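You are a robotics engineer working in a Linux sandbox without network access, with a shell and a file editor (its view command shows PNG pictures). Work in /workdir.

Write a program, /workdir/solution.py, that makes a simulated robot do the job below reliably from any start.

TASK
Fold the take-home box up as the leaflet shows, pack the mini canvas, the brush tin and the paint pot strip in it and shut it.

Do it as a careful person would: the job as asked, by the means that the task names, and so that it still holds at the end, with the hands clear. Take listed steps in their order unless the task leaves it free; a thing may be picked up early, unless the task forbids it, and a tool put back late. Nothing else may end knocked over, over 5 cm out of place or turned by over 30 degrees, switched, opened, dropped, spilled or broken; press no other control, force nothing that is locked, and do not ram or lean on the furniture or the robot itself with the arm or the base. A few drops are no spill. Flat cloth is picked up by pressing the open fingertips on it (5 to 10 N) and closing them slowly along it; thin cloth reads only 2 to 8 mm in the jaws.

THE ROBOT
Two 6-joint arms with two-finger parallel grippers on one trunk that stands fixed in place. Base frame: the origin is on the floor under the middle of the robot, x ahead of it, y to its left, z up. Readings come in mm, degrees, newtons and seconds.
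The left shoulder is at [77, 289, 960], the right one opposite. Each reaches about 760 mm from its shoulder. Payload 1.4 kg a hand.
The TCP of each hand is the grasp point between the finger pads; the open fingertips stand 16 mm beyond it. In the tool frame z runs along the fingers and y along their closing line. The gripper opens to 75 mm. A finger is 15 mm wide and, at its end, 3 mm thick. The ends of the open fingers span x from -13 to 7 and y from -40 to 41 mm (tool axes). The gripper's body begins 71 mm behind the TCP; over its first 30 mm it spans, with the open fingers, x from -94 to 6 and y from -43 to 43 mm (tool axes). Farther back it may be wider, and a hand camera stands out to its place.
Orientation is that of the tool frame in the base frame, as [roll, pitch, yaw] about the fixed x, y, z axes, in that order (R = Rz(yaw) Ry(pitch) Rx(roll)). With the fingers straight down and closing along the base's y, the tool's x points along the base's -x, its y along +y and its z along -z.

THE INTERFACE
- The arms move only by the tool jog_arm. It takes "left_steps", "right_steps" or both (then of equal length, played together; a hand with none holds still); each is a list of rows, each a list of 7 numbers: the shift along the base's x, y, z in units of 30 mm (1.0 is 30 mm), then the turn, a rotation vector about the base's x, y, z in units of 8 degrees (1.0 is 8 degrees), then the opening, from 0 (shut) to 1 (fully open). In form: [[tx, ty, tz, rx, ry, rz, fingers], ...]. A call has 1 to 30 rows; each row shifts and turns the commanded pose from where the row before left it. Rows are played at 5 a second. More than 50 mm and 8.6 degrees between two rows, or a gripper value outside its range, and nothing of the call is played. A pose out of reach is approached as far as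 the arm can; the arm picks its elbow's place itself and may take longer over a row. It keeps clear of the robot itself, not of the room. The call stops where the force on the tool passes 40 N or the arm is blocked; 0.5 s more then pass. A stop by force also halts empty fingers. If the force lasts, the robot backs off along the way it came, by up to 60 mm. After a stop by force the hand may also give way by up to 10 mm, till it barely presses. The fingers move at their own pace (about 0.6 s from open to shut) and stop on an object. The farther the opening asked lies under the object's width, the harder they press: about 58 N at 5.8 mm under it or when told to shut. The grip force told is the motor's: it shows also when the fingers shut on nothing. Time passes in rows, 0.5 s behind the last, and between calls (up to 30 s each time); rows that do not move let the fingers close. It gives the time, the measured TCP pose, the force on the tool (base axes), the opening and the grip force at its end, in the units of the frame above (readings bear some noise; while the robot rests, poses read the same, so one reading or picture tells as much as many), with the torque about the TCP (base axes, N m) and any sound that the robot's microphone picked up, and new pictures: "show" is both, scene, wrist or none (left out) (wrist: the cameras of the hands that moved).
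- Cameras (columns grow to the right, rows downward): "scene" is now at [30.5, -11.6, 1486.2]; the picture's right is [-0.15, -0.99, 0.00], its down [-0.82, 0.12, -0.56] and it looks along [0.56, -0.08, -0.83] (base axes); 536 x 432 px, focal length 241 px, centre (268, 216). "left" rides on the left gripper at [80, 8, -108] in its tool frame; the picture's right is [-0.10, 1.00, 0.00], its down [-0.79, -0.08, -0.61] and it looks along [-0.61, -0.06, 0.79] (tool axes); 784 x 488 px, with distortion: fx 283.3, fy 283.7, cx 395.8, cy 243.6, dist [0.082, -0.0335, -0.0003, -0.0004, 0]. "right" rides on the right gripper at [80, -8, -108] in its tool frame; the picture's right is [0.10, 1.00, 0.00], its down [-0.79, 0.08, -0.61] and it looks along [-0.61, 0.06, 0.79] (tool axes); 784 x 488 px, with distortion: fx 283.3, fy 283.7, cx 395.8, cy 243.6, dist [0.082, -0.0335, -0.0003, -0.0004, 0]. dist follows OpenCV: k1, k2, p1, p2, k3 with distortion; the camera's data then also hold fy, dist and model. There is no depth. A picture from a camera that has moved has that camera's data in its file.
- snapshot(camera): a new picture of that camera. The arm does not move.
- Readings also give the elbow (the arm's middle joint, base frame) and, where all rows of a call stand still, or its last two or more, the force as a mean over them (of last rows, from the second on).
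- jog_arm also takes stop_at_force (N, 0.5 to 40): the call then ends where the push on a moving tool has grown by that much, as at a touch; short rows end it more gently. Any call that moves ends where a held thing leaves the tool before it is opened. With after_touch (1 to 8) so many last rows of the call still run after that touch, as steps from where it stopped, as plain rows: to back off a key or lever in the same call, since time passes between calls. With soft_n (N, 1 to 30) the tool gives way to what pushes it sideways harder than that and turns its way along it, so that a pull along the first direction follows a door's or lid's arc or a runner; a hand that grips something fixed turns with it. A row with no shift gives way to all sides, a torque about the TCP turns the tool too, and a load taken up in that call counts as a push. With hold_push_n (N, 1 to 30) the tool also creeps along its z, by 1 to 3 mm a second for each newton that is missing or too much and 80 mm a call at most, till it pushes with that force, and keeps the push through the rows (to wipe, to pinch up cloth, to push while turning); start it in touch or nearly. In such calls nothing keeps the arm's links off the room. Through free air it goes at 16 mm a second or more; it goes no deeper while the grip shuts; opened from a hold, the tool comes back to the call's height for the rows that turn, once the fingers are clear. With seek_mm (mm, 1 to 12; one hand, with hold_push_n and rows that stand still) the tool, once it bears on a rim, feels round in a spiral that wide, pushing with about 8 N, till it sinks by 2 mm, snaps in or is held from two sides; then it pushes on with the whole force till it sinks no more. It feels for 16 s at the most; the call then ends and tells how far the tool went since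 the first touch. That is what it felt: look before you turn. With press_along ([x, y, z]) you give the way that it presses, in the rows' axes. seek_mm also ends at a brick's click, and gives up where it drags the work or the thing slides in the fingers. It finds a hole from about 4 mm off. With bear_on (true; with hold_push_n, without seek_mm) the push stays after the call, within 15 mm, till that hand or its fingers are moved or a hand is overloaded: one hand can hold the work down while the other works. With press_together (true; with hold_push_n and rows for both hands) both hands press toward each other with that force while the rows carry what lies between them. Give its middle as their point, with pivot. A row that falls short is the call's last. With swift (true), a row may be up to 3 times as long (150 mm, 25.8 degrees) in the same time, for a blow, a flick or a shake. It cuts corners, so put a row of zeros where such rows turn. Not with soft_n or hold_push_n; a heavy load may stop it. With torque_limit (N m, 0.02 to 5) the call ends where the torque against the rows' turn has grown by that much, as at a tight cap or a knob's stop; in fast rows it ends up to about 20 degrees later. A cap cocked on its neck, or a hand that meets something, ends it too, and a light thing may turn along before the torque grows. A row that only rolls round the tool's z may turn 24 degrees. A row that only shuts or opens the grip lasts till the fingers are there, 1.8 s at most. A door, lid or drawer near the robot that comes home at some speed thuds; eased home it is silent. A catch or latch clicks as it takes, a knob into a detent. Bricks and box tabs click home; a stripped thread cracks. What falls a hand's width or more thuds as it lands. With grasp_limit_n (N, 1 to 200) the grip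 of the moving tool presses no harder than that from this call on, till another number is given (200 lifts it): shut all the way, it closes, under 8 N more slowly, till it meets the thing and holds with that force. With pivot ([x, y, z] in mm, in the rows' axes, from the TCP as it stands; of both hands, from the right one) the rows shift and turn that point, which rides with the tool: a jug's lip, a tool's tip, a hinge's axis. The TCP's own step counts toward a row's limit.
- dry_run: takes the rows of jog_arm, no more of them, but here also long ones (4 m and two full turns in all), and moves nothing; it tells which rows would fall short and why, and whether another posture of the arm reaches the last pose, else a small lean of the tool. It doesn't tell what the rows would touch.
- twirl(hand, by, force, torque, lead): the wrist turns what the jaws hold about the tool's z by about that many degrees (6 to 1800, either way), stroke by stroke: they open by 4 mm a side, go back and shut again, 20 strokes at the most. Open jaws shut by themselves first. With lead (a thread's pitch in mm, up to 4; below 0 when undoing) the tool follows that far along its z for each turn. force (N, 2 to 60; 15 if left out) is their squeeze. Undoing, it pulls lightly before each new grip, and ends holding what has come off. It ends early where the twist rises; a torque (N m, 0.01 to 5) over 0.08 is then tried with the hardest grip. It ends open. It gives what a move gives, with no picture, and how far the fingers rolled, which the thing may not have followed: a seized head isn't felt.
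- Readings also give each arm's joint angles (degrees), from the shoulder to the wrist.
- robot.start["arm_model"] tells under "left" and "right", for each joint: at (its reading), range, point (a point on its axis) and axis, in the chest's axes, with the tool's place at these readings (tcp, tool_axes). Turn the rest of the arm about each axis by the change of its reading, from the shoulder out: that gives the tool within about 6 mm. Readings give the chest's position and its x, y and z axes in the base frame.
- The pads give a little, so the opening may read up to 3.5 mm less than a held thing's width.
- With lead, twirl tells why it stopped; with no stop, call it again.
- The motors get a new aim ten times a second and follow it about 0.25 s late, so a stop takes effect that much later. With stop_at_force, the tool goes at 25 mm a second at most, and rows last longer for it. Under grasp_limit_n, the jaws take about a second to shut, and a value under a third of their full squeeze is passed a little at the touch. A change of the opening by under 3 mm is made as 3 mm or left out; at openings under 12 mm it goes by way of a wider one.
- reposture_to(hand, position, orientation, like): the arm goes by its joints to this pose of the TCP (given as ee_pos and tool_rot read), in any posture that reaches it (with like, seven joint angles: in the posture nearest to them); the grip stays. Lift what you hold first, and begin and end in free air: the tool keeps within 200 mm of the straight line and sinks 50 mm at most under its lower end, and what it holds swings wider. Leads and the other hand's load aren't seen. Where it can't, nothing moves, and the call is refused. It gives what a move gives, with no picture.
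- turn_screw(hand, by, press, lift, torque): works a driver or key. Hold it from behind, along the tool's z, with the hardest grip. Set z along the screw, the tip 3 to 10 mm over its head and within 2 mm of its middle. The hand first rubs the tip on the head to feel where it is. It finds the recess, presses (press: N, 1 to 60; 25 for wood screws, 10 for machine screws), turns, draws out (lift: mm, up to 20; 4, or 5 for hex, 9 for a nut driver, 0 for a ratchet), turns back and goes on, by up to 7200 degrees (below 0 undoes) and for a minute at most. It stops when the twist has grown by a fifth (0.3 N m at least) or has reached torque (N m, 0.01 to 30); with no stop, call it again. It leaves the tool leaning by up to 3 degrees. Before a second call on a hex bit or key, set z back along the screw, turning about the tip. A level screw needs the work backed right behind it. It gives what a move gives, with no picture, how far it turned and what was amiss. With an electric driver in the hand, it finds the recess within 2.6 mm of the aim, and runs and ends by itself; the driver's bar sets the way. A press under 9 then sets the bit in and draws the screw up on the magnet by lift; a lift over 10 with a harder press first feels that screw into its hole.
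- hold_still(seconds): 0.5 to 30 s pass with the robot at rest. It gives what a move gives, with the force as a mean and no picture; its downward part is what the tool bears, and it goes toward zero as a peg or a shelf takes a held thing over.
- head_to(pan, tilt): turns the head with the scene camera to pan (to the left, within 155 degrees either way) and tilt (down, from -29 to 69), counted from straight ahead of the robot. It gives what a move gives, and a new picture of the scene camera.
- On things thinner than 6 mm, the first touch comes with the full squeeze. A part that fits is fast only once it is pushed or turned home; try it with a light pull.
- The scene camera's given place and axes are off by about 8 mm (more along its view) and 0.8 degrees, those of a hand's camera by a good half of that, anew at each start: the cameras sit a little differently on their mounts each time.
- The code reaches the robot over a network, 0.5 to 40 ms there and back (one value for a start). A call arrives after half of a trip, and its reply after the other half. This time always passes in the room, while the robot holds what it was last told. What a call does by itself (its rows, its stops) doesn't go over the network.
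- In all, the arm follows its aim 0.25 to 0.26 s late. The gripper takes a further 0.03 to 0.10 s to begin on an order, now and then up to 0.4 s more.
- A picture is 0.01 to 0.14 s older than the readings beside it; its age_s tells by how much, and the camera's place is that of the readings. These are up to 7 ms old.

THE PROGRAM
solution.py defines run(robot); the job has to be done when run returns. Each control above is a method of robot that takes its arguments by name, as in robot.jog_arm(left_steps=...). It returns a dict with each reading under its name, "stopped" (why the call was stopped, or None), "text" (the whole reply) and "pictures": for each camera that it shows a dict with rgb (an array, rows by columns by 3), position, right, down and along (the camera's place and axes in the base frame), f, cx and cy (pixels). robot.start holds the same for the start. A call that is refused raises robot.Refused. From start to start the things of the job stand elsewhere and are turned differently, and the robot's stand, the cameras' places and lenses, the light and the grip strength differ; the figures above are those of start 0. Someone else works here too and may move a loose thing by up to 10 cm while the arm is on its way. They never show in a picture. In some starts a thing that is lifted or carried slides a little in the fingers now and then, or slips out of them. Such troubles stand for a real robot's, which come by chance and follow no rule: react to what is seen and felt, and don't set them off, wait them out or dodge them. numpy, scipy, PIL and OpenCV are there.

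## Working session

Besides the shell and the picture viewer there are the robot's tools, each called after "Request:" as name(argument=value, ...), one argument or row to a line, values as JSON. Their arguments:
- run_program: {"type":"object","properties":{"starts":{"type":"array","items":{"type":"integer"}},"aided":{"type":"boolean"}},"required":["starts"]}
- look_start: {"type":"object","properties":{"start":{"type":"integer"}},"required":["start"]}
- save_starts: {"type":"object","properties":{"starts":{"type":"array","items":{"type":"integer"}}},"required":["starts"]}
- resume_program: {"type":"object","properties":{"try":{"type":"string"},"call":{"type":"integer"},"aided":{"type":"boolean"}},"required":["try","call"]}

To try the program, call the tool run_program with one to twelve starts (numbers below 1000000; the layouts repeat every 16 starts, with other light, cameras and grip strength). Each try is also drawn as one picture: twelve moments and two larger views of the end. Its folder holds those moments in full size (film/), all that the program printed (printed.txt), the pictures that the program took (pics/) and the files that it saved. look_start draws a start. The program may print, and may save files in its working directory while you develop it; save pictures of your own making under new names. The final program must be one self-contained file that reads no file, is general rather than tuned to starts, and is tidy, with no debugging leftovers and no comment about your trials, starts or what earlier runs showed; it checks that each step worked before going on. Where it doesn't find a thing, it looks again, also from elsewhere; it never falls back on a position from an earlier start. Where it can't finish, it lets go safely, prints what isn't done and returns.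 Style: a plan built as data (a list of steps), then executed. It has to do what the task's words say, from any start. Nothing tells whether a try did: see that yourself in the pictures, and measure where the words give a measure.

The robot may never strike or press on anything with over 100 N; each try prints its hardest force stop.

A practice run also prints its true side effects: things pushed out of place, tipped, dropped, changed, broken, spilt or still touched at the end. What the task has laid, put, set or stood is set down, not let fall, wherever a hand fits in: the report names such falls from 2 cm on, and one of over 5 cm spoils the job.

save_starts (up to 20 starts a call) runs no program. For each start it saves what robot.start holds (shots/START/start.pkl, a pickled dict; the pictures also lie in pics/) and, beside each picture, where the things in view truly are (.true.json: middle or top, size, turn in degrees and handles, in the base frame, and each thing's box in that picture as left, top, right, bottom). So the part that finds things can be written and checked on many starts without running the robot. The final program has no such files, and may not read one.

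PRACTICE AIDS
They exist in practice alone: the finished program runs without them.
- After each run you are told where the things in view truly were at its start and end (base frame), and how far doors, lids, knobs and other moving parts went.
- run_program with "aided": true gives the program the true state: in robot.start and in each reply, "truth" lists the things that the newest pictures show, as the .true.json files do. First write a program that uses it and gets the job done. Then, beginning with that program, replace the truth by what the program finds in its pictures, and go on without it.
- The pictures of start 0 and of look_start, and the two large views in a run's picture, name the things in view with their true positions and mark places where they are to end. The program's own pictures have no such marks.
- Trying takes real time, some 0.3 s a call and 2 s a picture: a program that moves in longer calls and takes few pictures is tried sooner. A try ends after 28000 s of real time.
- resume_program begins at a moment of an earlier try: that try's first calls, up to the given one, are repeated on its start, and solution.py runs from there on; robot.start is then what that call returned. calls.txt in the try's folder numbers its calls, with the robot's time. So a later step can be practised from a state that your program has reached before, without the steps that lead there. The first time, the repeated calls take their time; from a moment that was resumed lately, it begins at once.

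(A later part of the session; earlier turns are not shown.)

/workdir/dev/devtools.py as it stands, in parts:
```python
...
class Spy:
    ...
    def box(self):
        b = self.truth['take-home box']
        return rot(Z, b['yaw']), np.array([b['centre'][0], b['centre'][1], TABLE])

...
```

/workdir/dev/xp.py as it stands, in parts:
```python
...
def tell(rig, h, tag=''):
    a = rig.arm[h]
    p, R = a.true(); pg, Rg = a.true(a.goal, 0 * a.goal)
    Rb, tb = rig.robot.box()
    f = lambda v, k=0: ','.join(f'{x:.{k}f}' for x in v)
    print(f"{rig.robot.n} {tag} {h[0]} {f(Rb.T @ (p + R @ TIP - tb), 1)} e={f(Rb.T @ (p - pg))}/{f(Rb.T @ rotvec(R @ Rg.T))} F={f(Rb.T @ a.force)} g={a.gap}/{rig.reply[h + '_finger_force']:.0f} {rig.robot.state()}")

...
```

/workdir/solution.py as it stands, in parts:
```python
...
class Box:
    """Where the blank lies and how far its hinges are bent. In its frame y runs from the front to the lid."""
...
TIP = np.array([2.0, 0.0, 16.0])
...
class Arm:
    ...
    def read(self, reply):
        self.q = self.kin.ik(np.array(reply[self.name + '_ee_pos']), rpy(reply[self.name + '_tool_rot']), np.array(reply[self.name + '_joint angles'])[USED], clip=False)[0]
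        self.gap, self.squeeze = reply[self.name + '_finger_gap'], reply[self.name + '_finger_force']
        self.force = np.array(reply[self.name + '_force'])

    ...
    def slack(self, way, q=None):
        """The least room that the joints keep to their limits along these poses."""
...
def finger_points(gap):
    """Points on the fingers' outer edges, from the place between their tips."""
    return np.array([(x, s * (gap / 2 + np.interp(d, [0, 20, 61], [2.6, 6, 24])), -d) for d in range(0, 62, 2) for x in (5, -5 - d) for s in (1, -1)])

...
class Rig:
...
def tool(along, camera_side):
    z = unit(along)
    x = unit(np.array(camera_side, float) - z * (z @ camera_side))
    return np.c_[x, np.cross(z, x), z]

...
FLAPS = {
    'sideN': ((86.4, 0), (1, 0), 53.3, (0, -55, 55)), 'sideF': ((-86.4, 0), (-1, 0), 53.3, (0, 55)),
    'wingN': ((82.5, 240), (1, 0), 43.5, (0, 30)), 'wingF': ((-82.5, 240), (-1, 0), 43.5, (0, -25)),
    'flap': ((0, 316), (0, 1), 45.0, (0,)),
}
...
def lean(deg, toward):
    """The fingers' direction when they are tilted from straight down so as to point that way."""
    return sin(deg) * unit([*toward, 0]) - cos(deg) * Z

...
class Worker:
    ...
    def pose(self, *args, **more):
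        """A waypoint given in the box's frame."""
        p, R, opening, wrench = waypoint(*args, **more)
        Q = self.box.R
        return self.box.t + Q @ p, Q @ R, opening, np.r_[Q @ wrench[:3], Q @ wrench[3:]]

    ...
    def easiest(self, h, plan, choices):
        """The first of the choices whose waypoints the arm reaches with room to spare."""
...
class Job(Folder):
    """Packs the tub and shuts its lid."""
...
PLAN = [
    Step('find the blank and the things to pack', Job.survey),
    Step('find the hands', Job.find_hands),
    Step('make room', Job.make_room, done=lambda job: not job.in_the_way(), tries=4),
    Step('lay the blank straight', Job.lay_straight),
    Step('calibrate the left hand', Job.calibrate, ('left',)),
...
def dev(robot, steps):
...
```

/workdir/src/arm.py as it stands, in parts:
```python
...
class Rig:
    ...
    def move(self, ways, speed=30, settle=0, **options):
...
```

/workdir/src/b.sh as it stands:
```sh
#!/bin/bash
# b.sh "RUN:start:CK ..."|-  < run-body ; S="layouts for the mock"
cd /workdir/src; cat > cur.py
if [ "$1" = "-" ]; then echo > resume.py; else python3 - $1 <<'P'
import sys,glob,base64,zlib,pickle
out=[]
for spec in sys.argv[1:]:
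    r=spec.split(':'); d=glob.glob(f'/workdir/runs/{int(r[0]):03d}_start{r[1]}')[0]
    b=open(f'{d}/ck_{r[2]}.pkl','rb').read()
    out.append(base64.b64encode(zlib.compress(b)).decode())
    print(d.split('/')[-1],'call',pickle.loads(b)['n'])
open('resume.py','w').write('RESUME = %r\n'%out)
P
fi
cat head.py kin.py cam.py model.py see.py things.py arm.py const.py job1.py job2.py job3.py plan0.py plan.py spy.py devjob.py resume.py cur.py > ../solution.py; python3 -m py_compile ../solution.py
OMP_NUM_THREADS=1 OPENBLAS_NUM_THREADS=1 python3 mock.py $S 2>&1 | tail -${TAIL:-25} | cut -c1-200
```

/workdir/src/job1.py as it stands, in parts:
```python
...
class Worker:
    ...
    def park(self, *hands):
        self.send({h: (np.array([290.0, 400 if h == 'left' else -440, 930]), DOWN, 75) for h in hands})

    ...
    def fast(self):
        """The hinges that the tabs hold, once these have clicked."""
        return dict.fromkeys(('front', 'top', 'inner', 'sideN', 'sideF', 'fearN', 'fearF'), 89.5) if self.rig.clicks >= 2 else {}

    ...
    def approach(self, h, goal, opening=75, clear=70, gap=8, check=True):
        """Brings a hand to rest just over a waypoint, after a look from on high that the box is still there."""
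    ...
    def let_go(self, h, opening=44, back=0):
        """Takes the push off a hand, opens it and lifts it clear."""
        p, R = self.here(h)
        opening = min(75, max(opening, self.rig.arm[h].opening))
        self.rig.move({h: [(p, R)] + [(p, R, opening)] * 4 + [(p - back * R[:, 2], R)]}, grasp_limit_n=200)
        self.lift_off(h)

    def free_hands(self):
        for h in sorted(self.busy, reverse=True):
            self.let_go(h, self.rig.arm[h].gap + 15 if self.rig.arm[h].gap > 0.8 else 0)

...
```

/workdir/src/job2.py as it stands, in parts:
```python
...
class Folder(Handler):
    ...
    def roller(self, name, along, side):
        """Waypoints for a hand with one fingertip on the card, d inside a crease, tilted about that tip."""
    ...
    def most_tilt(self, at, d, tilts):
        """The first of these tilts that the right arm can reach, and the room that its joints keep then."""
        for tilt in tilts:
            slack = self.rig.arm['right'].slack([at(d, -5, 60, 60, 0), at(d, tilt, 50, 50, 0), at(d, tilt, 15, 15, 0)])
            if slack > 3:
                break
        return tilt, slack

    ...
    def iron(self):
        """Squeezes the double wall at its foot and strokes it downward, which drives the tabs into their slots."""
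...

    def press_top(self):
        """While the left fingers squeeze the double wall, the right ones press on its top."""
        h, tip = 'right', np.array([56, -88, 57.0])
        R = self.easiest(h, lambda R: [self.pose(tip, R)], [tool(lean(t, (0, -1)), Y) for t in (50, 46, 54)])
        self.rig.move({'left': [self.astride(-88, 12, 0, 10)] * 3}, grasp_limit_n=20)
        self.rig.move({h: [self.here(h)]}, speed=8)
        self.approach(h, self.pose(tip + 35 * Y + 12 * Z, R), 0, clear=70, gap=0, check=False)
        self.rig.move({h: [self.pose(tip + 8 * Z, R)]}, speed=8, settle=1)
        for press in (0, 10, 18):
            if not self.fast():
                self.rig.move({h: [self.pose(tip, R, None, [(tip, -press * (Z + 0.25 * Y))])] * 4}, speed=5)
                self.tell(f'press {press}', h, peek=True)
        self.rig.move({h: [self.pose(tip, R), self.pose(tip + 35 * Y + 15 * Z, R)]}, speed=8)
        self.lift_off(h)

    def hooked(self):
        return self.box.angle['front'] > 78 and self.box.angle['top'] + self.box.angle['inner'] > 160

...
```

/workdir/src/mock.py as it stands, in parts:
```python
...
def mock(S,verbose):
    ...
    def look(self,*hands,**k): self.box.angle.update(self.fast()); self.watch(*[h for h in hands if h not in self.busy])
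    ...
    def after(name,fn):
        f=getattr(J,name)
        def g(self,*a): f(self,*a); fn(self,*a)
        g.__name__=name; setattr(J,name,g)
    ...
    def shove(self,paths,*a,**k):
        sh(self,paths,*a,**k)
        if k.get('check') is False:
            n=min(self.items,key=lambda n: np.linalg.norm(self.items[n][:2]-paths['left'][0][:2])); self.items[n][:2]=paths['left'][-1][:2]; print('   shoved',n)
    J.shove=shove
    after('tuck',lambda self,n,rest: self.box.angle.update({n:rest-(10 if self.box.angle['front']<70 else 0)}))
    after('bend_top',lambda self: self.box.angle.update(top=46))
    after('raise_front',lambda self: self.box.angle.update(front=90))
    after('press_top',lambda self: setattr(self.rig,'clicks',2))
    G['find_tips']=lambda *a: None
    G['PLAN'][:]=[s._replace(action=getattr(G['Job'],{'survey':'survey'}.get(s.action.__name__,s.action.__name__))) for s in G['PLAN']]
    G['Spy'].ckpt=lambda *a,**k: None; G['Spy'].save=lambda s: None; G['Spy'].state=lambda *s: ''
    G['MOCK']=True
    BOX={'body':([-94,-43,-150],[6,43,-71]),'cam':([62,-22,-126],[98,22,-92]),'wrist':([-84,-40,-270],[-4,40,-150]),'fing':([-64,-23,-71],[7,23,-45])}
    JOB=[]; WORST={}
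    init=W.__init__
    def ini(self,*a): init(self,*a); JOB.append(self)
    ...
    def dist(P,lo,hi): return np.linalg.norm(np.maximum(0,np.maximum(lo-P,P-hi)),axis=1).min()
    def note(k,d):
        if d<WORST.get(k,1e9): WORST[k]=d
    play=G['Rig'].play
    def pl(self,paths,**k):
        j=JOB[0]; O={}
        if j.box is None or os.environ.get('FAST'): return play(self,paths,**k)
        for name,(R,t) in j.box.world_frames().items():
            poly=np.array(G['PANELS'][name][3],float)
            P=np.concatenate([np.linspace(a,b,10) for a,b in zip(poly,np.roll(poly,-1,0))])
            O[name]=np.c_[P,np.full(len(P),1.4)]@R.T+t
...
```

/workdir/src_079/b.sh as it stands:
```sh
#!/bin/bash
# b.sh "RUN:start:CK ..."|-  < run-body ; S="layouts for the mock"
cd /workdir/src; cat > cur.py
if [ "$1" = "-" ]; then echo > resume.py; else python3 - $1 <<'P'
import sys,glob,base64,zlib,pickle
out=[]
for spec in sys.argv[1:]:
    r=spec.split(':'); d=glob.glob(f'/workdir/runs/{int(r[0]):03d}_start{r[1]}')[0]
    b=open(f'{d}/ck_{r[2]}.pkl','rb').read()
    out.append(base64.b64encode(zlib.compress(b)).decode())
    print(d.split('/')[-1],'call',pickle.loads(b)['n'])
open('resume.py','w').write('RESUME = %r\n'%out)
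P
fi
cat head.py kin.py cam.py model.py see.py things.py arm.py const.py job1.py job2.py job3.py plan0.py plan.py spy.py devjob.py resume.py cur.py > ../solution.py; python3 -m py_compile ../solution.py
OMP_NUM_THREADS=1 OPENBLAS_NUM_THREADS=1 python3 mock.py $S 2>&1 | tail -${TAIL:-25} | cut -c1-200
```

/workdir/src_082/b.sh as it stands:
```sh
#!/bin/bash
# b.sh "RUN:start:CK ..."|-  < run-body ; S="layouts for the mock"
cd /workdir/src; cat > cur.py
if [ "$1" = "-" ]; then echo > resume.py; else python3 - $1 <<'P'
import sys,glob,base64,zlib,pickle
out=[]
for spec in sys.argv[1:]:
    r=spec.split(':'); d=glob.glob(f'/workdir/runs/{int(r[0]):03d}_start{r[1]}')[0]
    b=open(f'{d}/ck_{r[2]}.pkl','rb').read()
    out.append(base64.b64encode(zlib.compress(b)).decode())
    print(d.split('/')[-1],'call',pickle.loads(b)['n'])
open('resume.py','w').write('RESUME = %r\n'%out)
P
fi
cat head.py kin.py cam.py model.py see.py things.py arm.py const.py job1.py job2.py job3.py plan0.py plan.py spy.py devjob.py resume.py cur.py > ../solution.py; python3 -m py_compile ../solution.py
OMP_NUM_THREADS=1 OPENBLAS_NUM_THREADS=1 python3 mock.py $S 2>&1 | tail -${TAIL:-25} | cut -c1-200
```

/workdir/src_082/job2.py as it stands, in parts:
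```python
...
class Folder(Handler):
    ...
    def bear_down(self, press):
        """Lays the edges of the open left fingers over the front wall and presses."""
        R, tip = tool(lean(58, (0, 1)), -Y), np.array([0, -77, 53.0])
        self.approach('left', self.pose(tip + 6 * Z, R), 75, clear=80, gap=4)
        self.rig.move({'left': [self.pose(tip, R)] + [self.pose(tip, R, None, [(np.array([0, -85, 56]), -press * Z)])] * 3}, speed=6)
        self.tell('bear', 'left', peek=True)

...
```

```bash
cd /workdir/src; cat > /tmp/t.py <<'E'
import pickle,numpy as np,itertools
G={'__name__':'x'}; exec(compile(open('/workdir/solution.py').read(),'s','exec'),G)
globals().update({k:v for k,v in G.items() if not k.startswith('__')})
st=pickle.load(open('/workdir/shots/3/start.pkl','rb'))
class R_: start=st
rig=Rig(R_); j=Job(rig)
BOX={'body':([-94,-43,-150],[6,43,-71]),'cam':([62,-22,-126],[98,22,-92]),'wrist':([-84,-40,-270],[-4,40,-150])}
def pts(lo,hi,n=7): return np.stack(np.meshgrid(*[np.linspace(a,b,n) for a,b in zip(lo,hi)]),-1).reshape(-1,3)
def cloud(g): return np.vstack([pts(*b) for b in BOX.values()]+[finger_points(g)+TIP])
from scipy.spatial import cKDTree
for place in ((385,-138,182),(426,-105,182)):
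  j.box=Box(*place)
  for lx in (18,0,-15):
    tipl=np.array([lx,-88,12.]); pl,Rl=j.pose(tipl,tool(-Z,X))[:2]
    T=cKDTree(cloud(10)@Rl.T+pl)
    out=[]
    for x,t,side,dx in itertools.product((35,45,55),(40,46,52,58,64),(Y,-Y,X,-X),(0,0.3,-0.3)):
        R=tool(lean(t,(dx,-1)),side); p,Rw=j.pose([x,-88,57.],R)[:2]
        C=cloud(0)@Rw.T+p
        d=T.query(C)[0].min()
        L=(C-j.box.t)@j.box.R
        L=L[L[:,1]>-70]
        walls=L[(np.abs(L[:,0])>78)|(L[:,1]>80)][:,2].min()-56
        s=rig.arm['right'].slack([(p+[0,0,40],Rw),(p,Rw)])
        out.append((round(min(d-6,walls,3*s)),x,t,tuple(side),dx,round(d),round(walls),round(s)))
    print(place,lx); [print('   ',o) for o in sorted(out,reverse=True)[:4]]
E
python3 /tmp/t.py | sed 's/np.float64//g'
```

```text
(385, -138, 182) 18
    (5, 55, 40, ((-0.0), (-1.0), (-0.0)), 0, 11, 5, 6)
    (0, 55, 40, ((-0.0), (-1.0), (-0.0)), -0.3, 11, 0, 5)
    (0, 45, 46, ((1.0), (0.0), (0.0)), 0, 6, 60, 14)
    (0, 45, 40, ((-0.0), (-1.0), (-0.0)), -0.3, 8, 0, 6)
(385, -138, 182) 0
    (5, 55, 40, ((-0.0), (-1.0), (-0.0)), 0, 13, 5, 6)
    (4, 45, 40, ((-0.0), (-1.0), (-0.0)), 0, 10, 6, 7)
    (4, 35, 40, ((-0.0), (-1.0), (-0.0)), 0, 10, 27, 7)
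    (0, 55, 64, ((1.0), (0.0), (0.0)), 0, 6, 29, 11)
(385, -138, 182) -15
    (8, 45, 64, ((1.0), (0.0), (0.0)), -0.3, 15, 12, 3)
    (6, 45, 40, ((-0.0), (-1.0), (-0.0)), 0, 16, 6, 7)
    (5, 55, 40, ((-0.0), (-1.0), (-0.0)), 0.3, 11, 17, 7)
    (5, 55, 40, ((-0.0), (-1.0), (-0.0)), 0, 19, 5, 6)
(426, -105, 182) 18
    (5, 55, 40, ((-0.0), (-1.0), (-0.0)), 0, 11, 5, 2)
    (0, 55, 40, ((-0.0), (-1.0), (-0.0)), -0.3, 11, 0, 2)
    (0, 45, 46, ((1.0), (0.0), (0.0)), 0, 6, 60, 27)
    (0, 45, 40, ((-0.0), (-1.0), (-0.0)), -0.3, 8, 0, 3)
(426, -105, 182) 0
    (5, 55, 40, ((-0.0), (-1.0), (-0.0)), 0, 13, 5, 2)
    (4, 45, 40, ((-0.0), (-1.0), (-0.0)), 0, 10, 6, 3)
    (4, 35, 40, ((-0.0), (-1.0), (-0.0)), 0, 10, 27, 4)
    (0, 55, 64, ((1.0), (0.0), (0.0)), 0, 6, 29, 24)
(426, -105, 182) -15
    (11, 55, 58, ((1.0), (0.0), (0.0)), -0.3, 18, 11, 13)
    (9, 45, 64, ((1.0), (0.0), (0.0)), -0.3, 15, 12, 16)
    (6, 45, 40, ((-0.0), (-1.0), (-0.0)), 0, 16, 6, 3)
    (5, 55, 52, ((1.0), (0.0), (0.0)), -0.3, 11, 21, 14)
```

```bash
cd /workdir/src; python3 - <<'E'
s=open('job2.py').read()
s=s.replace("""h, tip = 'right', np.array([56, -88, 57.0])
        R = self.easiest(h, lambda R: [self.pose(tip, R)], [tool(lean(t, (0, -1)), Y) for t in (50, 46, 54)])""","""h, tip, R = 'right', np.array([48, -88, 57.0]), tool(lean(46, (0, -1)), X)""")
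open('job2.py','w').write(s)
E
cat > /tmp/t2.py <<'E'
import pickle,numpy as np,itertools
G={'__name__':'x'}; exec(compile(open('/workdir/solution.py').read(),'s','exec'),G)
globals().update({k:v for k,v in G.items() if not k.startswith('__')})
st=pickle.load(open('/workdir/shots/6/start.pkl','rb'))
class R_: start=st
rig=Rig(R_); j=Job(rig); j.tell=lambda *a,**k: None
for name in ('sideN','wingN'):
  for y in (-120,-160,-200,-240):
    row=[]
    for x in (370,380,390,400,410,430,450,480):
        j.box=Box(x,y,182); best=[]
        for along,side in itertools.product(FLAPS[name][3],(1,-1)):
            t,s=j.most_tilt(j.roller(name,along,side),0,(56,50,44,40,35,30,25)); best.append((t,round(s)))
        row.append(max(best)[0])
    print(name,y,row)
E
S="6 0" V=1 ./b.sh - <<'E'
def run(robot): dev(robot, PLAN)
E
python3 /tmp/t2.py
```

```text
   stroke wingN from 0: 44 0 1 score 3
   rolled 40 d24 to 86 g49
   rolled 40 d30 to 106 g42
   rolled 40 d38 to 106 g48
   stroke wingN from 77: 35 0 1 score 8
  near: shut the lid [('r fing flap', 6)]
mock 6: sim 1051s cpu 23.1s
   shoved brush tin
   stroke sideF from 0: 56 0 -1 score -6
   stroke sideN from 0: 35 0 1 score 7
   rolled 35 d13 to 60 g59
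   rolled 30 d23 to 87 g50
   rolled 30 d43 to 96 g60
  near: turn the far front ear in [('r cam other-body', 5)]
  near: fold the front wall up and r [('r body other-body', -15), ('r fing other-body', -15), ('r body other-wrist', -3)]
   stroke flap from 0: 56 0 1 score 10
   stroke wingF from 0: 56 0 1 score -6
   stroke wingF from 80: 39 0 1 score 10
   stroke wingN from 0: 30 0 1 score 10
   rolled 30 d22 to 59 g58
   rolled 25 d30 to 91 g46
   rolled 25 d38 to 91 g54
   stroke wingN from 77: 23 0 1 score 9
  near: shut the lid [('r fing flap', 6)]
mock 0: sim 1201s cpu 33.7s
sideN -120 [25, 50, 50, 44, 44, 40, 40, 35]
sideN -160 [25, 50, 50, 44, 44, 44, 40, 35]
sideN -200 [25, 50, 50, 44, 44, 44, 40, 35]
sideN -240 [25, 50, 50, 44, 44, 44, 40, 35]
wingN -120 [50, 50, 50, 44, 44, 40, 40, 35]
wingN -160 [50, 50, 44, 44, 44, 40, 40, 35]
wingN -200 [44, 44, 44, 40, 40, 40, 35, 30]
wingN -240 [44, 44, 40, 40, 35, 35, 30, 25]
```

```bash
cd /workdir/src; python3 - <<'E'
s=open('mock.py').read()
s=s.replace("""    def note(k,d):
        if d<WORST.get(k,1e9): WORST[k]=d""","""    def note(k,d):
        if d<10:
            import inspect
            f=sys._getframe(); names=[]
            while f and f.f_code.co_name!='perform':
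                if f.f_code.co_filename=='solution.py': names.append(f.f_code.co_name)
                f=f.f_back
            k=k+('/'.join(names[::-1][1:4]),)
        if d<WORST.get(k,1e9): WORST[k]=d""")
open('mock.py','w').write(s)
E
S="6 0" TAIL=12 ./b.sh - <<'E'
def run(robot): dev(robot, PLAN[:14])
E
```

```text
  near: fold the far side up [('r fing BACK pinch/move', 7), ('r fing BACK approach/go/move', 8)]
  near: turn the far front ear in [('r cam other-body turn_panel/move', 5), ('r cam other-body turn_panel/approach/go', 5)]
  near: turn the near front ear in [('r body other-cam turn_panel/approach/go', 0), ('r body other-cam turn_panel/move', 0)]
  near: fold the front wall up and r [('r body other-body press_top/move', -15), ('r fing other-body press_top/move', -15), ('r body other-wrist press_top/move', -3)]
mock 6: sim 503s cpu 6.4s
   shoved brush tin
  near: turn the far front ear in [('r cam other-body turn_panel/move', 5)]
  near: fold the front wall up and r [('r body other-body press_top/move', -15), ('r fing other-body press_top/move', -15), ('r body other-wrist press_top/move', -3)]
mock 0: sim 620s cpu 13.1s
```

```bash
cd /workdir/runs; for f in $(ls -d 07[5-9]* 08* ); do if grep -q click $f/log.txt 2>/dev/null; then echo "-- $f"; grep -B2 -A1 click $f/log.txt | cut -c1-170 | head -9; fi; done | head -150
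```

```text
-- 079_start14
   ! 517 stopped in row 3 (left hand): the held thing left the tool; the comman
   ! 521 stopped in row 3 (left hand): the held thing left the tool; the comman
   ! 523  heard: click, click
524 shut l 15,-84,16 e=-3,2,7/1,0,0 F=-5,3,13 g=8.7/54 sideN=89 sideF=89 fearN=90 fearF=90 top=81 inner=100
--
535 unexplained fearF 80 
535 look [393,332|85,81%] off=0.3,-0.8,0.5 top:72/80 inner:107/99 
CKPT 14 535 == click the tabs into their slots t=887
CKPT 15 535 == fold the far wing in t=887
-- 079_start3
441 unexplained fearF 83 
441 look [410,343|93,78%] off=6.8,-0.4,-0.4 sideN:81/88 fearF:83/90 bearN:99/95 bearF:101/95 front:86/90 
CKPT 14 441 == click the tabs into their slots t=748
443 aim [307|84%] r 0.1,-0.4,-0.2,-2.5,0.6,2.5 
--
   ! 460 stopped in row 4 (right hand): the arm was blocked; the commanded pose
462 a22 g0 F28 r 36,-91,16 e=-0,-0,0/-0,0,-0 F=0,-0,5 g=8.7/31 top=75
   ! 463 stopped in row 7 (right hand): the arm was blocked (hand on something  heard: click, click
465 a22 g14 F28 r 36,-91,14 e=0,-0,0/-0,-0,-0 F=-0,-0,5 g=13.6/0 top=91 inner=88 box=393,-158,732,178,0
-- 079_start6
453 unexplained fearF 76 
453 look [373,269|89,66%] off=3.3,-0.0,0.3 fearN:98/84 fearF:103/86 bearF:98/92 front:113/52 top:71/48 inner:105/61 
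CKPT 14 453 == click the tabs into their slots t=751
455 aim [170|62%] r 0.0,0.4,0.2,0.4,-1.9,-0.9 
--
    raise Trouble(trouble)
<run_path>.Trouble: it did not come out right
FAILED click the tabs into their slots: Trouble('it did not come out right')
-- 080_start3
452 iron 5 16 l 16,-87,23 e=-2,1,11/0,0,-0 F=-1,3,22 g=8.9/33 
454 iron 5 24 l 17,-87,22 e=-1,1,10/0,0,-0 F=-1,2,28 g=8.9/33 
   ! 455  heard: click, click
456 eased l 19,-87,13 e=1,-1,-1/-1,-0,0 F=3,-4,-0 g=18.0/0 inner=99 box=382,-159,731,178,0
-- 081_start6
439 shut l 17,-88,20 e=-1,-0,0/0,-0,1 F=0,-0,-0 g=8.8/29 front=90 top=72 inner=108
442 iron 8 8 l 17,-87,19 e=-1,1,7/0,0,1 F=-1,2,13 g=9.2/10 top=75 inner=105
   ! 443  heard: click, click
444 iron 8 16 l 16,-87,4 e=-2,1,-8/0,1,1 F=-0,2,13 g=9.5/10 top=82 inner=98
-- 082_start10
    raise Trouble(trouble)
<run_path>.Trouble: it did not come out right
FAILED fold the front wall up and roll it over the ears till the tabs click: Trouble('it did not come out right')
real 20:15:59 - 20:57:06
-- 082_start11
    raise Trouble(trouble)
<run_path>.Trouble: the left hand cannot reach [ 393. -146.  792.] [48. 76. 28. 63. 78. 53.]
FAILED fold the front wall up and roll it over the ears till the tabs click: Trouble(Trouble('the left hand cannot reach [ 393. -146.  792.] [48. 76. 
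real 20:17:18 - 20:47:59
-- 082_start12
600 low l 18,-83,17 e=-0,-2,-1/-1,0,-0 F=2,-1,-2 g=24.1/2 top=90 inner=70
607 shut l 17,-89,18 e=-1,-1,-2/1,-0,0 F=1,-1,0 g=8.7/27 top=72 inner=108
   ! 609  heard: click, click
609 ironed l 20,-89,1 e=2,-1,-11/0,-1,-0 F=0,-1,27 g=9.2/8 top=83 inner=98
-- 082_start14
    raise Trouble(trouble)
<run_path>.Trouble: the left hand cannot reach [ 399. -160.  768.] [49. 77. 29. 63. 82. 56.]
FAILED fold the front wall up and roll it over the ears till the tabs click: Trouble(Trouble('the left hand cannot reach [ 399. -160.  768.] [49. 77. 
real 20:16:46 - 20:48:09
-- 082_start2
493 low l 17,-80,15 e=-1,1,-3/0,0,0 F=-2,3,-1 g=27.4/0 inner=62
500 shut l 16,-86,16 e=-2,1,-4/0,0,0 F=-5,6,0 g=8.7/31 sideN=88 sideF=88 top=70 inner=110
   ! 502  heard: click, click
502 ironed l 17,-86,3 e=-1,2,-9/0,0,0 F=-1,1,22 g=9.2/9 top=83 inner=97 box=412,-148,731,184,0
-- 082_start3
434 low l 17,-80,14 e=-1,1,-4/-0,1,0 F=-3,3,1 g=27.3/1 inner=63
441 shut l 18,-86,17 e=-0,1,-3/0,0,0 F=-4,7,-4 g=8.8/26 sideN=88 sideF=88 top=72 inner=108
   ! 443  heard: click, click
443 ironed l 19,-87,1 e=1,1,-11/-0,0,0 F=-1,4,20 g=9.2/10 top=82 inner=98
-- 082_start5
    raise Trouble(trouble)
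<run_path>.Trouble: it did not come out right
FAILED fold the front wall up and roll it over the ears till the tabs click: Trouble('it did not come out right')
real 20:15:58 - 20:53:07
-- 082_start6
    raise Trouble(trouble)
<run_path>.Trouble: the left hand cannot reach [ 368. -153.  792.] [51. 83. 11. 77. 82. 51.]
FAILED fold the front wall up and roll it over the ears till the tabs click: Trouble(Trouble('the left hand cannot reach [ 368. -153.  792.] [51. 83. 
real 20:17:21 - 20:46:04
-- 082_start9
715 look [369,359,245|86,80,78%] off=2.0,-0.6,0.2 fearF:86/90 bearF:99/95 top:51/78 inner:124/102 
718 aim [173|81%] l 0.1,-0.2,0.1,0.9,0.2,1.9 
   ! 722  heard: click, click
723 bear l -1,-75,57 e=-1,2,3/2,-0,0 F=-1,1,15 g=74.8/0 top=81 inner=98
```

```bash
cd /workdir/src; grep -n -A22 "def bear_down" ../src_082/job2.py; cd ../runs; for s in 5 9 10; do echo "-- $s"; grep -E " (low|shut|ironed|bear) " 082_start$s/log.txt | cut -c1-150; done
```

```text
260:    def bear_down(self, press):
261-        """Lays the edges of the open left fingers over the front wall and presses."""
262-        R, tip = tool(lean(58, (0, 1)), -Y), np.array([0, -77, 53.0])
263-        self.approach('left', self.pose(tip + 6 * Z, R), 75, clear=80, gap=4)
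264-        self.rig.move({'left': [self.pose(tip, R)] + [self.pose(tip, R, None, [(np.array([0, -85, 56]), -press * Z)])] * 3}, speed=6)
265-        self.tell('bear', 'left', peek=True)
266-
267-    def hooked(self):
268-        return self.box.angle['front'] > 78 and self.box.angle['top'] + self.box.angle['inner'] > 160
269-
270-    def close_front(self):
271-        """Raises the front wall, rolls it over the ears and clicks its tabs home."""
272-        if self.hooked():
273-            self.approach('left', self.pose([18, -86, 45], tool(-Z, X)), 34, clear=75, gap=0)
274-        else:
275-            self.raise_front()
276-            self.ck('u')  # DEV
277-            self.curl()
278-        for _ in range(2):
279-            if self.rig.clicks < 2:
280-                self.iron()
281-        self.let_go('left', 34)
282-        self.free_hands()
-- 5
451 low l 16,-85,49 e=-2,-4,31/-0,1,0 F=-2,-4,29 g=25.5/9 fearN=92
458 shut l 15,-81,53 e=-3,7,33/2,1,-0 F=-2,2,11 g=0.0/20 sideN=88 sideF=88 fearN=96 fearF=96 front=91 top=79 inner=10
461 ironed l 15,-82,55 e=0,0,1/0,-0,0 F=-0,-0,6 g=0.0/20 fearF=90 top=77 inner=7
472 shut l 14,-77,52 e=-3,10,32/3,1,-0 F=-3,-1,21 g=0.0/10 fearN=97 fearF=96 top=86
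475 ironed l 14,-77,52 e=0,0,1/0,-0,0 F=-0,-0,6 g=0.0/12 fearN=91 fearF=91 top=95
547 low l 20,-90,43 e=2,-9,25/-1,-1,-0 F=-2,-6,31 g=25.5/0 sideN=60 sideF=65 fearN=147 fearF=157 front=109
554 shut l 17,-80,48 e=-1,8,28/2,-0,-0 F=-2,2,14 g=0.0/0 fearN=139 fearF=142 front=106 top=51
557 ironed l 17,-78,50 e=0,-0,1/0,-0,0 F=-0,-1,5 g=0.0/0 fearF=147 front=107 top=49
567 shut l 17,-80,48 e=-1,7,28/3,1,-0 F=-1,1,12 g=1.0/0 fearF=144 box=376,-172,731,181,0
570 ironed l 17,-77,50 e=0,-0,1/0,-0,0 F=0,-2,5 g=0.0/40 fearF=148
640 low l 18,-78,44 e=-0,2,26/1,0,0 F=-1,-2,29 g=25.9/0 sideN=60 fearN=168 fearF=169 top=101
648 shut l 13,-85,35 e=-5,3,15/1,1,1 F=-1,-1,-0 g=13.6/28 fearN=166 fearF=167 front=89 top=140 inner=8
651 ironed l 14,-84,35 e=-0,0,1/0,0,0 F=-0,-0,2 g=13.6/11 
660 shut l 13,-87,25 e=-5,1,5/1,0,1 F=-0,0,0 g=19.2/26 
663 ironed l 14,-86,25 e=0,0,0/0,0,0 F=-0,-0,2 g=19.6/11 bearF=94 top=142 inner=13
729 low l 19,-86,47 e=1,-5,29/-0,-0,0 F=1,-7,26 g=26.2/0 sideN=60 fearN=153 fearF=160 front=110
736 shut l 17,-77,48 e=-1,10,28/3,0,0 F=3,-3,8 g=0.0/1 fearN=149 fearF=151 front=107
739 ironed l 18,-75,49 e=1,-0,1/0,-0,0 F=2,-2,3 g=0.0/1 
748 shut l 17,-77,47 e=-1,10,27/3,0,0 F=-2,2,12 g=0.3/0 fearN=151 fearF=152 front=108
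751 ironed l 18,-76,49 e=0,0,1/0,-0,0 F=1,-3,4 g=0.3/0 
820 low l 13,-64,56 e=0,0,0/0,0,0 F=1,-2,2 g=26.9/0 sideN=81 sideF=82 fearN=141 top=76 inner=5
827 shut l 11,-72,54 e=-7,15,34/4,3,-1 F=0,1,5 g=0.0/39 fearN=140 fearF=135 front=92 top=78
830 ironed l 12,-70,55 e=0,1,1/0,-0,0 F=1,-3,3 g=0.0/39 sideN=83 sideF=84 fearN=142 fearF=137
840 shut l 11,-74,53 e=-7,13,33/4,3,-1 F=-1,3,8 g=0.0/2 fearN=141 fearF=132 front=90 top=88
843 ironed l 11,-73,54 e=0,0,1/0,-0,-0 F=1,-3,2 g=0.0/0 fearN=139 fearF=123 top=87
-- 9
681 low l 18,-81,14 e=0,-0,-4/-0,0,0 F=-4,7,-2 g=27.5/1 top=80 inner=84
688 shut l 18,-84,21 e=-0,4,1/1,0,0 F=-3,7,-0 g=8.8/29 top=72 inner=108
690 ironed l 18,-83,1 e=-0,5,-11/1,0,-0 F=1,3,20 g=9.5/10 top=79 inner=102
699 shut l 17,-84,24 e=-1,4,4/1,0,-0 F=-4,7,-0 g=8.8/39 inner=103
701 ironed l 19,-84,21 e=1,4,9/1,-0,-0 F=-1,3,26 g=8.8/38 
723 bear l -1,-75,57 e=-1,2,3/2,-0,0 F=-1,1,15 g=74.8/0 top=81 inner=98
CKPT 25 1241 == shut the lid t=2002
1249 bear l -2,-74,55 e=-2,3,2/1,1,0 F=-2,-0,16 g=74.8/0 front=90
CKPT l 1269 1273 low r 5,59,63 e=5,-4,1/-1,-1,0 F=-2,2,3 g=75.1/0 lid=59 box=391,-92,731,189,0
1317 bear l -1,-74,55 e=-1,3,2/1,-0,1 F=-2,-1,16 g=74.8/0 
CKPT l 1338 1343 low r 4,62,62 e=3,-1,-0/0,-1,0 F=3,2,6 g=75.1/0 bearN=126 bearF=126 back=71 box=378,-31,731,191,0
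1384 bear l -3,-74,57 e=-3,3,4/1,1,0 F=-2,-1,17 g=74.8/0 
CKPT l 1404 1409 low r -5,50,83 e=-5,-13,20/-5,1,1 F=0,6,15 g=75.1/0 bearN=126 back=72 flap=66 box=364,55,731,196,0
1453 bear l -5,-76,57 e=-5,1,4/1,1,0 F=-1,-1,18 g=74.8/0 
CKPT l 1475 1480 low r -4,64,58 e=-4,0,-5/1,0,-1 F=1,1,6 g=75.1/0 bearN=116 back=70 wingN=89 box=352,163,731,195,0
FAILED shut the lid: Trouble('it did not come out right')
-- 10
567 low l 17,-73,43 e=-1,7,25/2,-0,0 F=1,-2,26 g=27.8/8 fearN=103 top=32 inner=92
574 shut l 14,-83,40 e=-4,5,20/1,1,1 F=-2,5,5 g=8.5/31 sideN=88 sideF=88 fearN=90 front=90 top=58 inner=120
576 ironed l 15,-83,1 e=-3,4,-11/1,0,1 F=-1,3,22 g=9.6/4 top=74 inner=106
585 shut l 16,-84,21 e=-2,4,1/1,0,1 F=-3,5,-0 g=8.9/33 inner=109
587 ironed l 17,-83,19 e=-1,5,7/1,0,0 F=2,-0,25 g=8.9/33 
652 low l 20,-106,11 e=-0,-1,0/-0,0,-0 F=-0,-1,0 g=26.3/0 sideN=65 sideF=68 fearN=149 fearF=151 front=104 top=30 box=381,-180,731,184,0
659 shut l 17,-92,21 e=-1,-4,1/-0,-0,0 F=-3,3,-1 g=0.0/8 fearN=128 fearF=126 front=95 top=28 inner=47
661 ironed l 20,-97,-1 e=2,-9,-13/-2,-1,0 F=-0,-2,17 g=0.0/8 sideF=70 fearN=130 fearF=127 front=99 top=26 inner=44
670 shut l 20,-95,20 e=2,-6,0/-1,-1,1 F=-1,1,-1 g=0.0/0 sideN=69 fearN=123 fearF=123 front=94 top=29 inner=47
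672 ironed l 21,-100,-0 e=3,-11,-13/-2,-1,0 F=1,-2,19 g=0.0/0 sideN=72 sideF=72 fearN=125 fearF=125 front=98 top=26 inner=46
739 low l 16,-71,56 e=-2,9,38/3,1,-1 F=5,-3,26 g=25.2/6 sideN=80 sideF=81 fearN=123 fearF=118 top=33 inner=57
746 shut l 12,-80,57 e=-5,7,37/3,2,-1 F=-1,1,11 g=0.0/40 top=41 inner=47
749 ironed l 14,-78,58 e=0,0,1/0,-0,0 F=1,-2,6 g=0.0/40 top=52 inner=33
759 shut l 12,-80,55 e=-5,7,35/3,1,-1 F=0,2,14 g=0.0/2 sideN=82 fearF=107 top=58 inner=29
762 ironed l 13,-79,58 e=-0,0,0/0,-0,0 F=0,-2,6 g=0.0/1 fearF=104 top=55 inner=34
833 low l 17,-73,57 e=0,0,0/0,-0,0 F=2,-3,3 g=24.4/2 sideF=82 fearF=126 top=43 inner=48
840 shut l 14,-81,57 e=-3,6,37/3,1,-0 F=1,0,9 g=0.0/31 fearN=124 fearF=121 top=49 inner=41
843 ironed l 16,-79,58 e=0,0,1/0,-0,-0 F=1,-3,6 g=0.0/31 top=58 inner=28
853 shut l 14,-80,56 e=-3,7,36/3,2,-0 F=-2,2,10 g=0.7/2 sideF=84 fearN=121 fearF=106 front=92 top=61 inner=25
856 ironed l 15,-81,58 e=0,-0,0/-0,-0,-0 F=2,-3,3 g=0.4/1 fearN=118 fearF=97 top=55 inner=31
930 low l 28,-130,6 e=10,-46,-13/-11,-3,-0 F=5,-19,12 g=26.3/8 fearF=92 front=-0 top=82 inner=46
938 shut l 29,-142,6 e=9,-51,-14/-12,-4,1 F=3,-13,6 g=2.2/33 fearF=89 top=70 inner=32
940 ironed l 32,-145,3 e=13,-54,-10/-12,-4,1 F=-4,-2,29 g=3.0/8 top=45 inner=59
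951 shut l 30,-138,23 e=11,-46,3/-12,-2,-0 F=-0,-11,5 g=2.6/33 sideN=72 fearN=79 front=18 top=58 inner=27
953 ironed l 34,-143,3 e=15,-52,-9/-12,-3,-2 F=-6,-2,28 g=3.7/12 front=-0 top=50 inner=56
```

```bash
cd /workdir/src; python3 - <<'E'
import re
s=open('job2.py').read()
a=s.index("    def press_top(self):"); b=s.index("    def hooked(self):")
s=s[:a]+'''    def bear_down(self):
        """Lays the edges of the open left fingers over the front wall and presses on its top."""
        h, R, tip = 'left', tool(lean(58, (0, 1)), -Y), np.array([0, -77, 53.0])
        self.approach(h, self.pose(tip + 6 * Z, R), 75, clear=80, gap=4)
        for press in (0, 14, 22):
            if not self.fast():
                self.rig.move({h: [self.pose(tip, R, None, [(np.array([0, -85, 56]), -press * Z)])] * 3}, speed=6)
                self.tell(f'bear {press}', h, peek=True)
        self.let_go(h)

'''+s[b:]
s=s.replace("""            self.iron()
            if not self.fast():
                self.press_top()
        self.let_go('left', 34)
        self.free_hands()
        self.park('left')
        self.box.angle.update(front=88, top=48, inner=130, sideN=86, sideF=86, fearN=89, fearF=89)
        self.look('right', **{} if self.fast() else dict(front=(0, 98), inner=(0, 135)))""","""            self.iron()
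        self.let_go('left', 34)
        self.free_hands()
        self.box.angle.update(front=88, top=48, inner=130, sideN=86, sideF=86, fearN=89, fearF=89)
        if not self.fast():
            self.park('left')
            self.look('right', front=(0, 98), inner=(0, 135))
            if self.hooked():
                self.park('right')
                self.bear_down()
        self.park('left')
        self.look('right')""")
open('job2.py','w').write(s)
s=open('mock.py').read()
s=s.replace("after('press_top',","after('bear_down',")
open('mock.py','w').write(s)
E
S="6 0" TAIL=32 ./b.sh - <<'E'
CAP=1500
GO_ON='front wall up'
def SKIP(step, now, job):
    if step.what.startswith('pack') and now > 1050: return True
    return PLAN.index(step) > 20 and not job.fast()
def run(robot): dev(robot, PLAN)
E
```

```text
  near: fold the far side up [('r fing BACK pinch/move', 7), ('r fing BACK approach/go/move', 8)]
  near: turn the far front ear in [('r cam other-body turn_panel/move', 5), ('r cam other-body turn_panel/approach/go', 5)]
  near: turn the near front ear in [('r body other-cam turn_panel/approach/go', 0), ('r body other-cam turn_panel/move', 0)]
  near: fold the front wall up and r [('l fing inner curl/follow', 6), ('l fing inner iron/move', 6), ('l fing inner let_go/move', 6)]
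  near: shut the lid [('r fing flap swing_lid/move', 6)]
mock 6: sim 1060s cpu 23.3s
   shoved brush tin
  near: turn the far front ear in [('r cam other-body turn_panel/move', 5)]
  near: fold the front wall up and r [('l fing inner curl/follow', 6), ('l fing inner iron/move', 6), ('l fing inner let_go/move', 6)]
  near: shut the lid [('r fing flap swing_lid/move', 6)]
mock 0: sim 1211s cpu 34.6s
```

Request:
run_program(
  starts=[16,17,18,19,20,21,22,23,25,26,27,28],
  aided=true,
)

```text
start 16: the program ran to its end; ended at 176 s after 98 calls; force stops 0; side effects: none; picture: runs/083_start16/film.png
truly, at the start (base frame, mm): take-home box middle [492.0, -295.0, 731.0], turned 171.0 degrees; mini canvas middle [486.0, 188.0, 738.0], turned 136.0 degrees; take-home box inside top [492.0, -296.0, 733.0], turned 171.0 degrees; brush tin middle [636.0, -44.0, 738.0], turned -51.0 degrees; paint pot strip middle [495.0, 9.0, 739.0], turned -96.0 degrees; take-home box right side middle [380.0, -277.0, 731.0], turned to -0.0 degrees (shut 90.0, open 0.0); take-home box right front ear middle [399.0, -161.0, 731.0], turned to -0.0 degrees (shut 90.0, open 0.0); take-home box right back ear middle [362.0, -393.0, 731.0], turned to 0.0 degrees (shut 90.0, open 0.0); take-home box front wall middle [511.0, -178.0, 731.0], turned to -0.0 degrees (shut 90.0, open 0.0); take-home box back wall middle [473.0, -411.0, 731.0], turned to -0.0 degrees (shut 90.0, open 0.0); take-home box wall top middle [516.0, -148.0, 731.0], turned to -0.0 degrees (shut 90.0, open 0.0); take-home box inner wall middle [520.0, -119.0, 731.0], turned to -0.0 degrees (shut 90.0, open 0.0); take-home box right lid wing middle [353.0, -510.0, 731.0], turned to 0.0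 degrees (shut 90.0, open 0.0); take-home box left side middle [604.0, -313.0, 731.0], turned to -0.0 degrees (shut 90.0, open 0.0); take-home box lid middle [456.0, -523.0, 731.0], turned to 0.0 degrees (shut 90.0, open 0.0); take-home box left front ear middle [622.0, -196.0, 731.0], turned to -0.0 degrees (shut 90.0, open 0.0)
truly, at the end (base frame, mm): take-home box middle [492.0, -295.0, 731.0], turned 171.0 degrees; mini canvas middle [492.0, 194.0, 738.0], turned 136.0 degrees; take-home box inside top [492.0, -296.0, 733.0], turned 171.0 degrees; brush tin middle [636.0, -44.0, 738.0], turned -51.0 degrees; paint pot strip middle [398.0, 195.0, 739.0], turned -95.0 degrees; take-home box right back ear middle [362.0, -393.0, 731.0], turned to 0.0 degrees (shut 90.0, open 0.0); take-home box back wall middle [473.0, -411.0, 731.0], turned to -0.0 degrees (shut 90.0, open 0.0); take-home box right side middle [380.0, -277.0, 731.0], turned to -0.0 degrees (shut 90.0, open 0.0); take-home box right lid wing middle [353.0, -510.0, 731.0], turned to 0.0 degrees (shut 90.0, open 0.0); take-home box lid middle [456.0, -523.0, 731.0], turned to 0.0 degrees (shut 90.0, open 0.0); take-home box left back ear middle [585.0, -429.0, 731.0], turned to 0.0 degrees (shut 90.0, open 0.0); take-home box left side middle [604.0, -313.0, 731.0], turned to -0.0 degrees (shut 90.0, open 0.0); take-home box right front ear middle [399.0, -161.0, 731.0], turned to -0.0 degrees (shut 90.0, open 0.0); take-home box front wall middle [511.0, -178.0, 731.0], turned to -0.0 degrees (shut 90.0, open 0.0); take-home box left lid wing middle [556.0, -543.0, 731.0], turned to 0.0 degrees (shut 90.0, open 0.0); take-home box wall top middle [516.0, -148.0, 731.0], turned to -0.0 degrees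 (shut 90.0, open 0.0)
truly, parts that move: take-home box right side turns from 90 (shut) to 0 (open) degrees: -0 at the start, -0 to -0 on the way, -0 at the end; take-home box right front ear turns from 90 (shut) to 0 (open) degrees: -0 at the start, -0 to -0 on the way, -0 at the end; take-home box right back ear turns from 90 (shut) to 0 (open) degrees: 0 at the start, 0 to 0 on the way, 0 at the end; take-home box front wall turns from 90 (shut) to 0 (open) degrees: -0 at the start, -0 to -0 on the way, -0 at the end; take-home box back wall turns from 90 (shut) to 0 (open) degrees: -0 at the start, -0 to -0 on the way, -0 at the end; take-home box wall top turns from 90 (shut) to 0 (open) degrees: -0 at the start, -0 to -0 on the way, -0 at the end; take-home box inner wall turns from 90 (shut) to 0 (open) degrees: -0 at the start, -0 to -0 on the way, -0 at the end; take-home box right lid wing turns from 90 (shut) to 0 (open) degrees: 0 at the start, 0 to 0 on the way, 0 at the end
FAILED make room: Trouble(Trouble('the left hand cannot reach [598. -36. 763.] [34. 88. 10. 48. 90.  8.]')) [] t=176

start 17: the program ran to its end; ended at 1505 s after 1007 calls; force stops 2, the hardest at 43 N; side effects: none; picture: runs/083_start17/film.png
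truly, at the start (base frame, mm): take-home box middle [472.0, -267.0, 731.0], turned -175.0 degrees; mini canvas middle [437.0, 260.0, 738.0], turned -158.0 degrees; take-home box inside top [472.0, -269.0, 733.0], turned -175.0 degrees; brush tin middle [569.0, 20.0, 738.0], turned -160.0 degrees; paint pot strip middle [434.0, 66.0, 739.0], turned -140.0 degrees; take-home box right front ear middle [350.0, -159.0, 731.0], turned to -0.0 degrees (shut 90.0, open 0.0); take-home box right side middle [359.0, -276.0, 731.0], turned to 0.0 degrees (shut 90.0, open 0.0); take-home box front wall middle [462.0, -149.0, 731.0], turned to -0.0 degrees (shut 90.0, open 0.0); take-home box inner wall middle [458.0, -90.0, 731.0], turned to -0.0 degrees (shut 90.0, open 0.0); take-home box wall top middle [460.0, -120.0, 731.0], turned to -0.0 degrees (shut 90.0, open 0.0); take-home box right back ear middle [369.0, -394.0, 731.0], turned to 0.0 degrees (shut 90.0, open 0.0); take-home box back wall middle [482.0, -385.0, 731.0], turned to -0.0 degrees (shut 90.0, open 0.0); take-home box left front ear middle [575.0, -141.0, 731.0], turned to -0.0 degrees (shut 90.0, open 0.0); take-home box left side middle [585.0, -258.0, 731.0], turned to 0.0 degrees (shut 90.0, open 0.0); take-home box right lid wing middle [389.0, -510.0, 731.0], turned to 0.0 degrees (shut 90.0, open 0.0); take-home box left back ear middle [594.0, -375.0, 731.0], turned to 0.0 degrees (shut 90.0, open 0.0)
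truly, at the end (base frame, mm): take-home box middle [410.0, -179.0, 732.0], turned 177.0 degrees; mini canvas middle [437.0, 260.0, 738.0], turned -158.0 degrees; take-home box inside top [410.0, -181.0, 733.0], turned 177.0 degrees; brush tin middle [555.0, 157.0, 738.0], turned -161.0 degrees; paint pot strip middle [453.0, 171.0, 739.0], turned -140.0 degrees; take-home box right lid wing middle [310.0, -408.0, 752.0], turned to 78.2 degrees (shut 90.0, open 0.0); take-home box lid middle [396.0, -410.0, 731.0], turned to 0.0 degrees (shut 90.0, open 0.0); take-home box lid flap middle [390.0, -509.0, 749.0], turned to 54.3 degrees (shut 90.0, open 0.0); take-home box right back ear middle [335.0, -261.0, 767.0], turned to 93.5 degrees (shut 90.0, open 0.0); take-home box left lid wing middle [475.0, -418.0, 752.0], turned to 98.3 degrees (shut 90.0, open 0.0); take-home box back wall middle [403.0, -297.0, 732.0], turned to -0.0 degrees (shut 90.0, open 0.0); take-home box left back ear middle [473.0, -269.0, 766.0], turned to 94.1 degrees (shut 90.0, open 0.0); take-home box right side middle [313.0, -173.0, 756.0], turned to 67.2 degrees (shut 90.0, open 0.0); take-home box left side middle [505.0, -185.0, 757.0], turned to 70.0 degrees (shut 90.0, open 0.0); take-home box right front ear middle [345.0, -94.0, 767.0], turned to 103.5 degrees (shut 90.0, open 0.0); take-home box inner wall middle [416.0, -77.0, 787.0], turned to 72.9 degrees (shut 90.0, open 0.0)
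truly, parts that move: take-home box right front ear turns from 90 (shut) to 0 (open) degrees: -0 at the start, -0.1 to 160.7 on the way, 103.5 at the end; take-home box right side turns from 90 (shut) to 0 (open) degrees: 0 at the start, 0 to 131.8 on the way, 67.2 at the end; take-home box front wall turns from 90 (shut) to 0 (open) degrees: -0 at the start, -2.9 to 105 on the way, 49.1 at the end; take-home box inner wall turns from 90 (shut) to 0 (open) degrees: -0 at the start, -0 to 133 on the way, 72.9 at the end; take-home box wall top turns from 90 (shut) to 0 (open) degrees: -0 at the start, -0.3 to 79.6 on the way, 38 at the end; take-home box right back ear turns from 90 (shut) to 0 (open) degrees: 0 at the start, -0.4 to 162.1 on the way, 93.5 at the end; take-home box back wall turns from 90 (shut) to 0 (open) degrees: -0 at the start, -1.8 to 2.1 on the way, -0 at the end; take-home box left front ear turns from 90 (shut) to 0 (open) degrees: -0 at the start, -15.7 to 160.9 on the way, 100.5 at the end
FAILED fold the near wing in: SystemError('time cap') ['fold the front wall up'] t=1505

start 18: the program ran to its end; ended at 1501 s after 1058 calls; force stops 0; side effects: kit box is still touched; kit box inner is still touched; picture: runs/083_start18/film.png
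truly, at the start (base frame, mm): take-home box middle [540.0, -190.0, 731.0], turned 153.0 degrees; mini canvas middle [454.0, 171.0, 738.0], turned -39.0 degrees; take-home box inside top [539.0, -191.0, 733.0], turned 153.0 degrees; brush tin middle [565.0, 235.0, 738.0], turned -8.0 degrees; paint pot strip middle [616.0, 61.0, 739.0], turned 130.0 degrees; take-home box right back ear middle [385.0, -243.0, 731.0], turned to 0.0 degrees (shut 90.0, open 0.0); take-home box right side middle [439.0, -138.0, 731.0], turned to 0.0 degrees (shut 90.0, open 0.0); take-home box back wall middle [486.0, -295.0, 731.0], turned to -0.0 degrees (shut 90.0, open 0.0); take-home box right front ear middle [493.0, -34.0, 731.0], turned to -0.0 degrees (shut 90.0, open 0.0); take-home box right lid wing middle [341.0, -352.0, 731.0], turned to 0.0 degrees (shut 90.0, open 0.0); take-home box lid middle [434.0, -396.0, 731.0], turned to 0.0 degrees (shut 90.0, open 0.0); take-home box front wall middle [593.0, -84.0, 731.0], turned to -0.0 degrees (shut 90.0, open 0.0); take-home box wall top middle [607.0, -58.0, 731.0], turned to -0.0 degrees (shut 90.0, open 0.0); take-home box left back ear middle [586.0, -346.0, 731.0], turned to 0.0 degrees (shut 90.0, open 0.0); take-home box left side middle [640.0, -241.0, 731.0], turned to -0.0 degrees (shut 90.0, open 0.0); take-home box inner wall middle [620.0, -32.0, 731.0], turned to -0.0 degrees (shut 90.0, open 0.0)
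truly, at the end (base frame, mm): take-home box middle [413.0, -32.0, 731.0], turned -176.0 degrees; mini canvas middle [428.0, 208.0, 738.0], turned -36.0 degrees; take-home box inside top [413.0, -34.0, 733.0], turned -176.0 degrees; brush tin middle [565.0, 235.0, 738.0], turned -8.0 degrees; paint pot strip middle [500.0, 338.0, 739.0], turned 130.0 degrees; take-home box back wall middle [420.0, -150.0, 731.0], turned to 0.1 degrees (shut 90.0, open 0.0); take-home box right back ear middle [321.0, -125.0, 770.0], turned to 92.0 degrees (shut 90.0, open 0.0); take-home box left back ear middle [515.0, -119.0, 769.0], turned to 80.3 degrees (shut 90.0, open 0.0); take-home box inner wall middle [409.0, 23.0, 790.0], turned to 38.8 degrees (shut 90.0, open 0.0); take-home box right side middle [302.0, -39.0, 743.0], turned to 26.7 degrees (shut 90.0, open 0.0); take-home box left side middle [523.0, -25.0, 743.0], turned to 26.4 degrees (shut 90.0, open 0.0); take-home box wall top middle [407.0, 52.0, 787.0], turned to 42.9 degrees (shut 90.0, open 0.0); take-home box front wall middle [407.0, 57.0, 758.0], turned to 95.4 degrees (shut 90.0, open 0.0); take-home box right front ear middle [309.0, 35.0, 766.0], turned to 119.9 degrees (shut 90.0, open 0.0); take-home box left front ear middle [507.0, 47.0, 766.0], turned to 119.7 degrees (shut 90.0, open 0.0); take-home box lid middle [427.0, -263.0, 731.0], turned to -0.0 degrees (shut 90.0, open 0.0)
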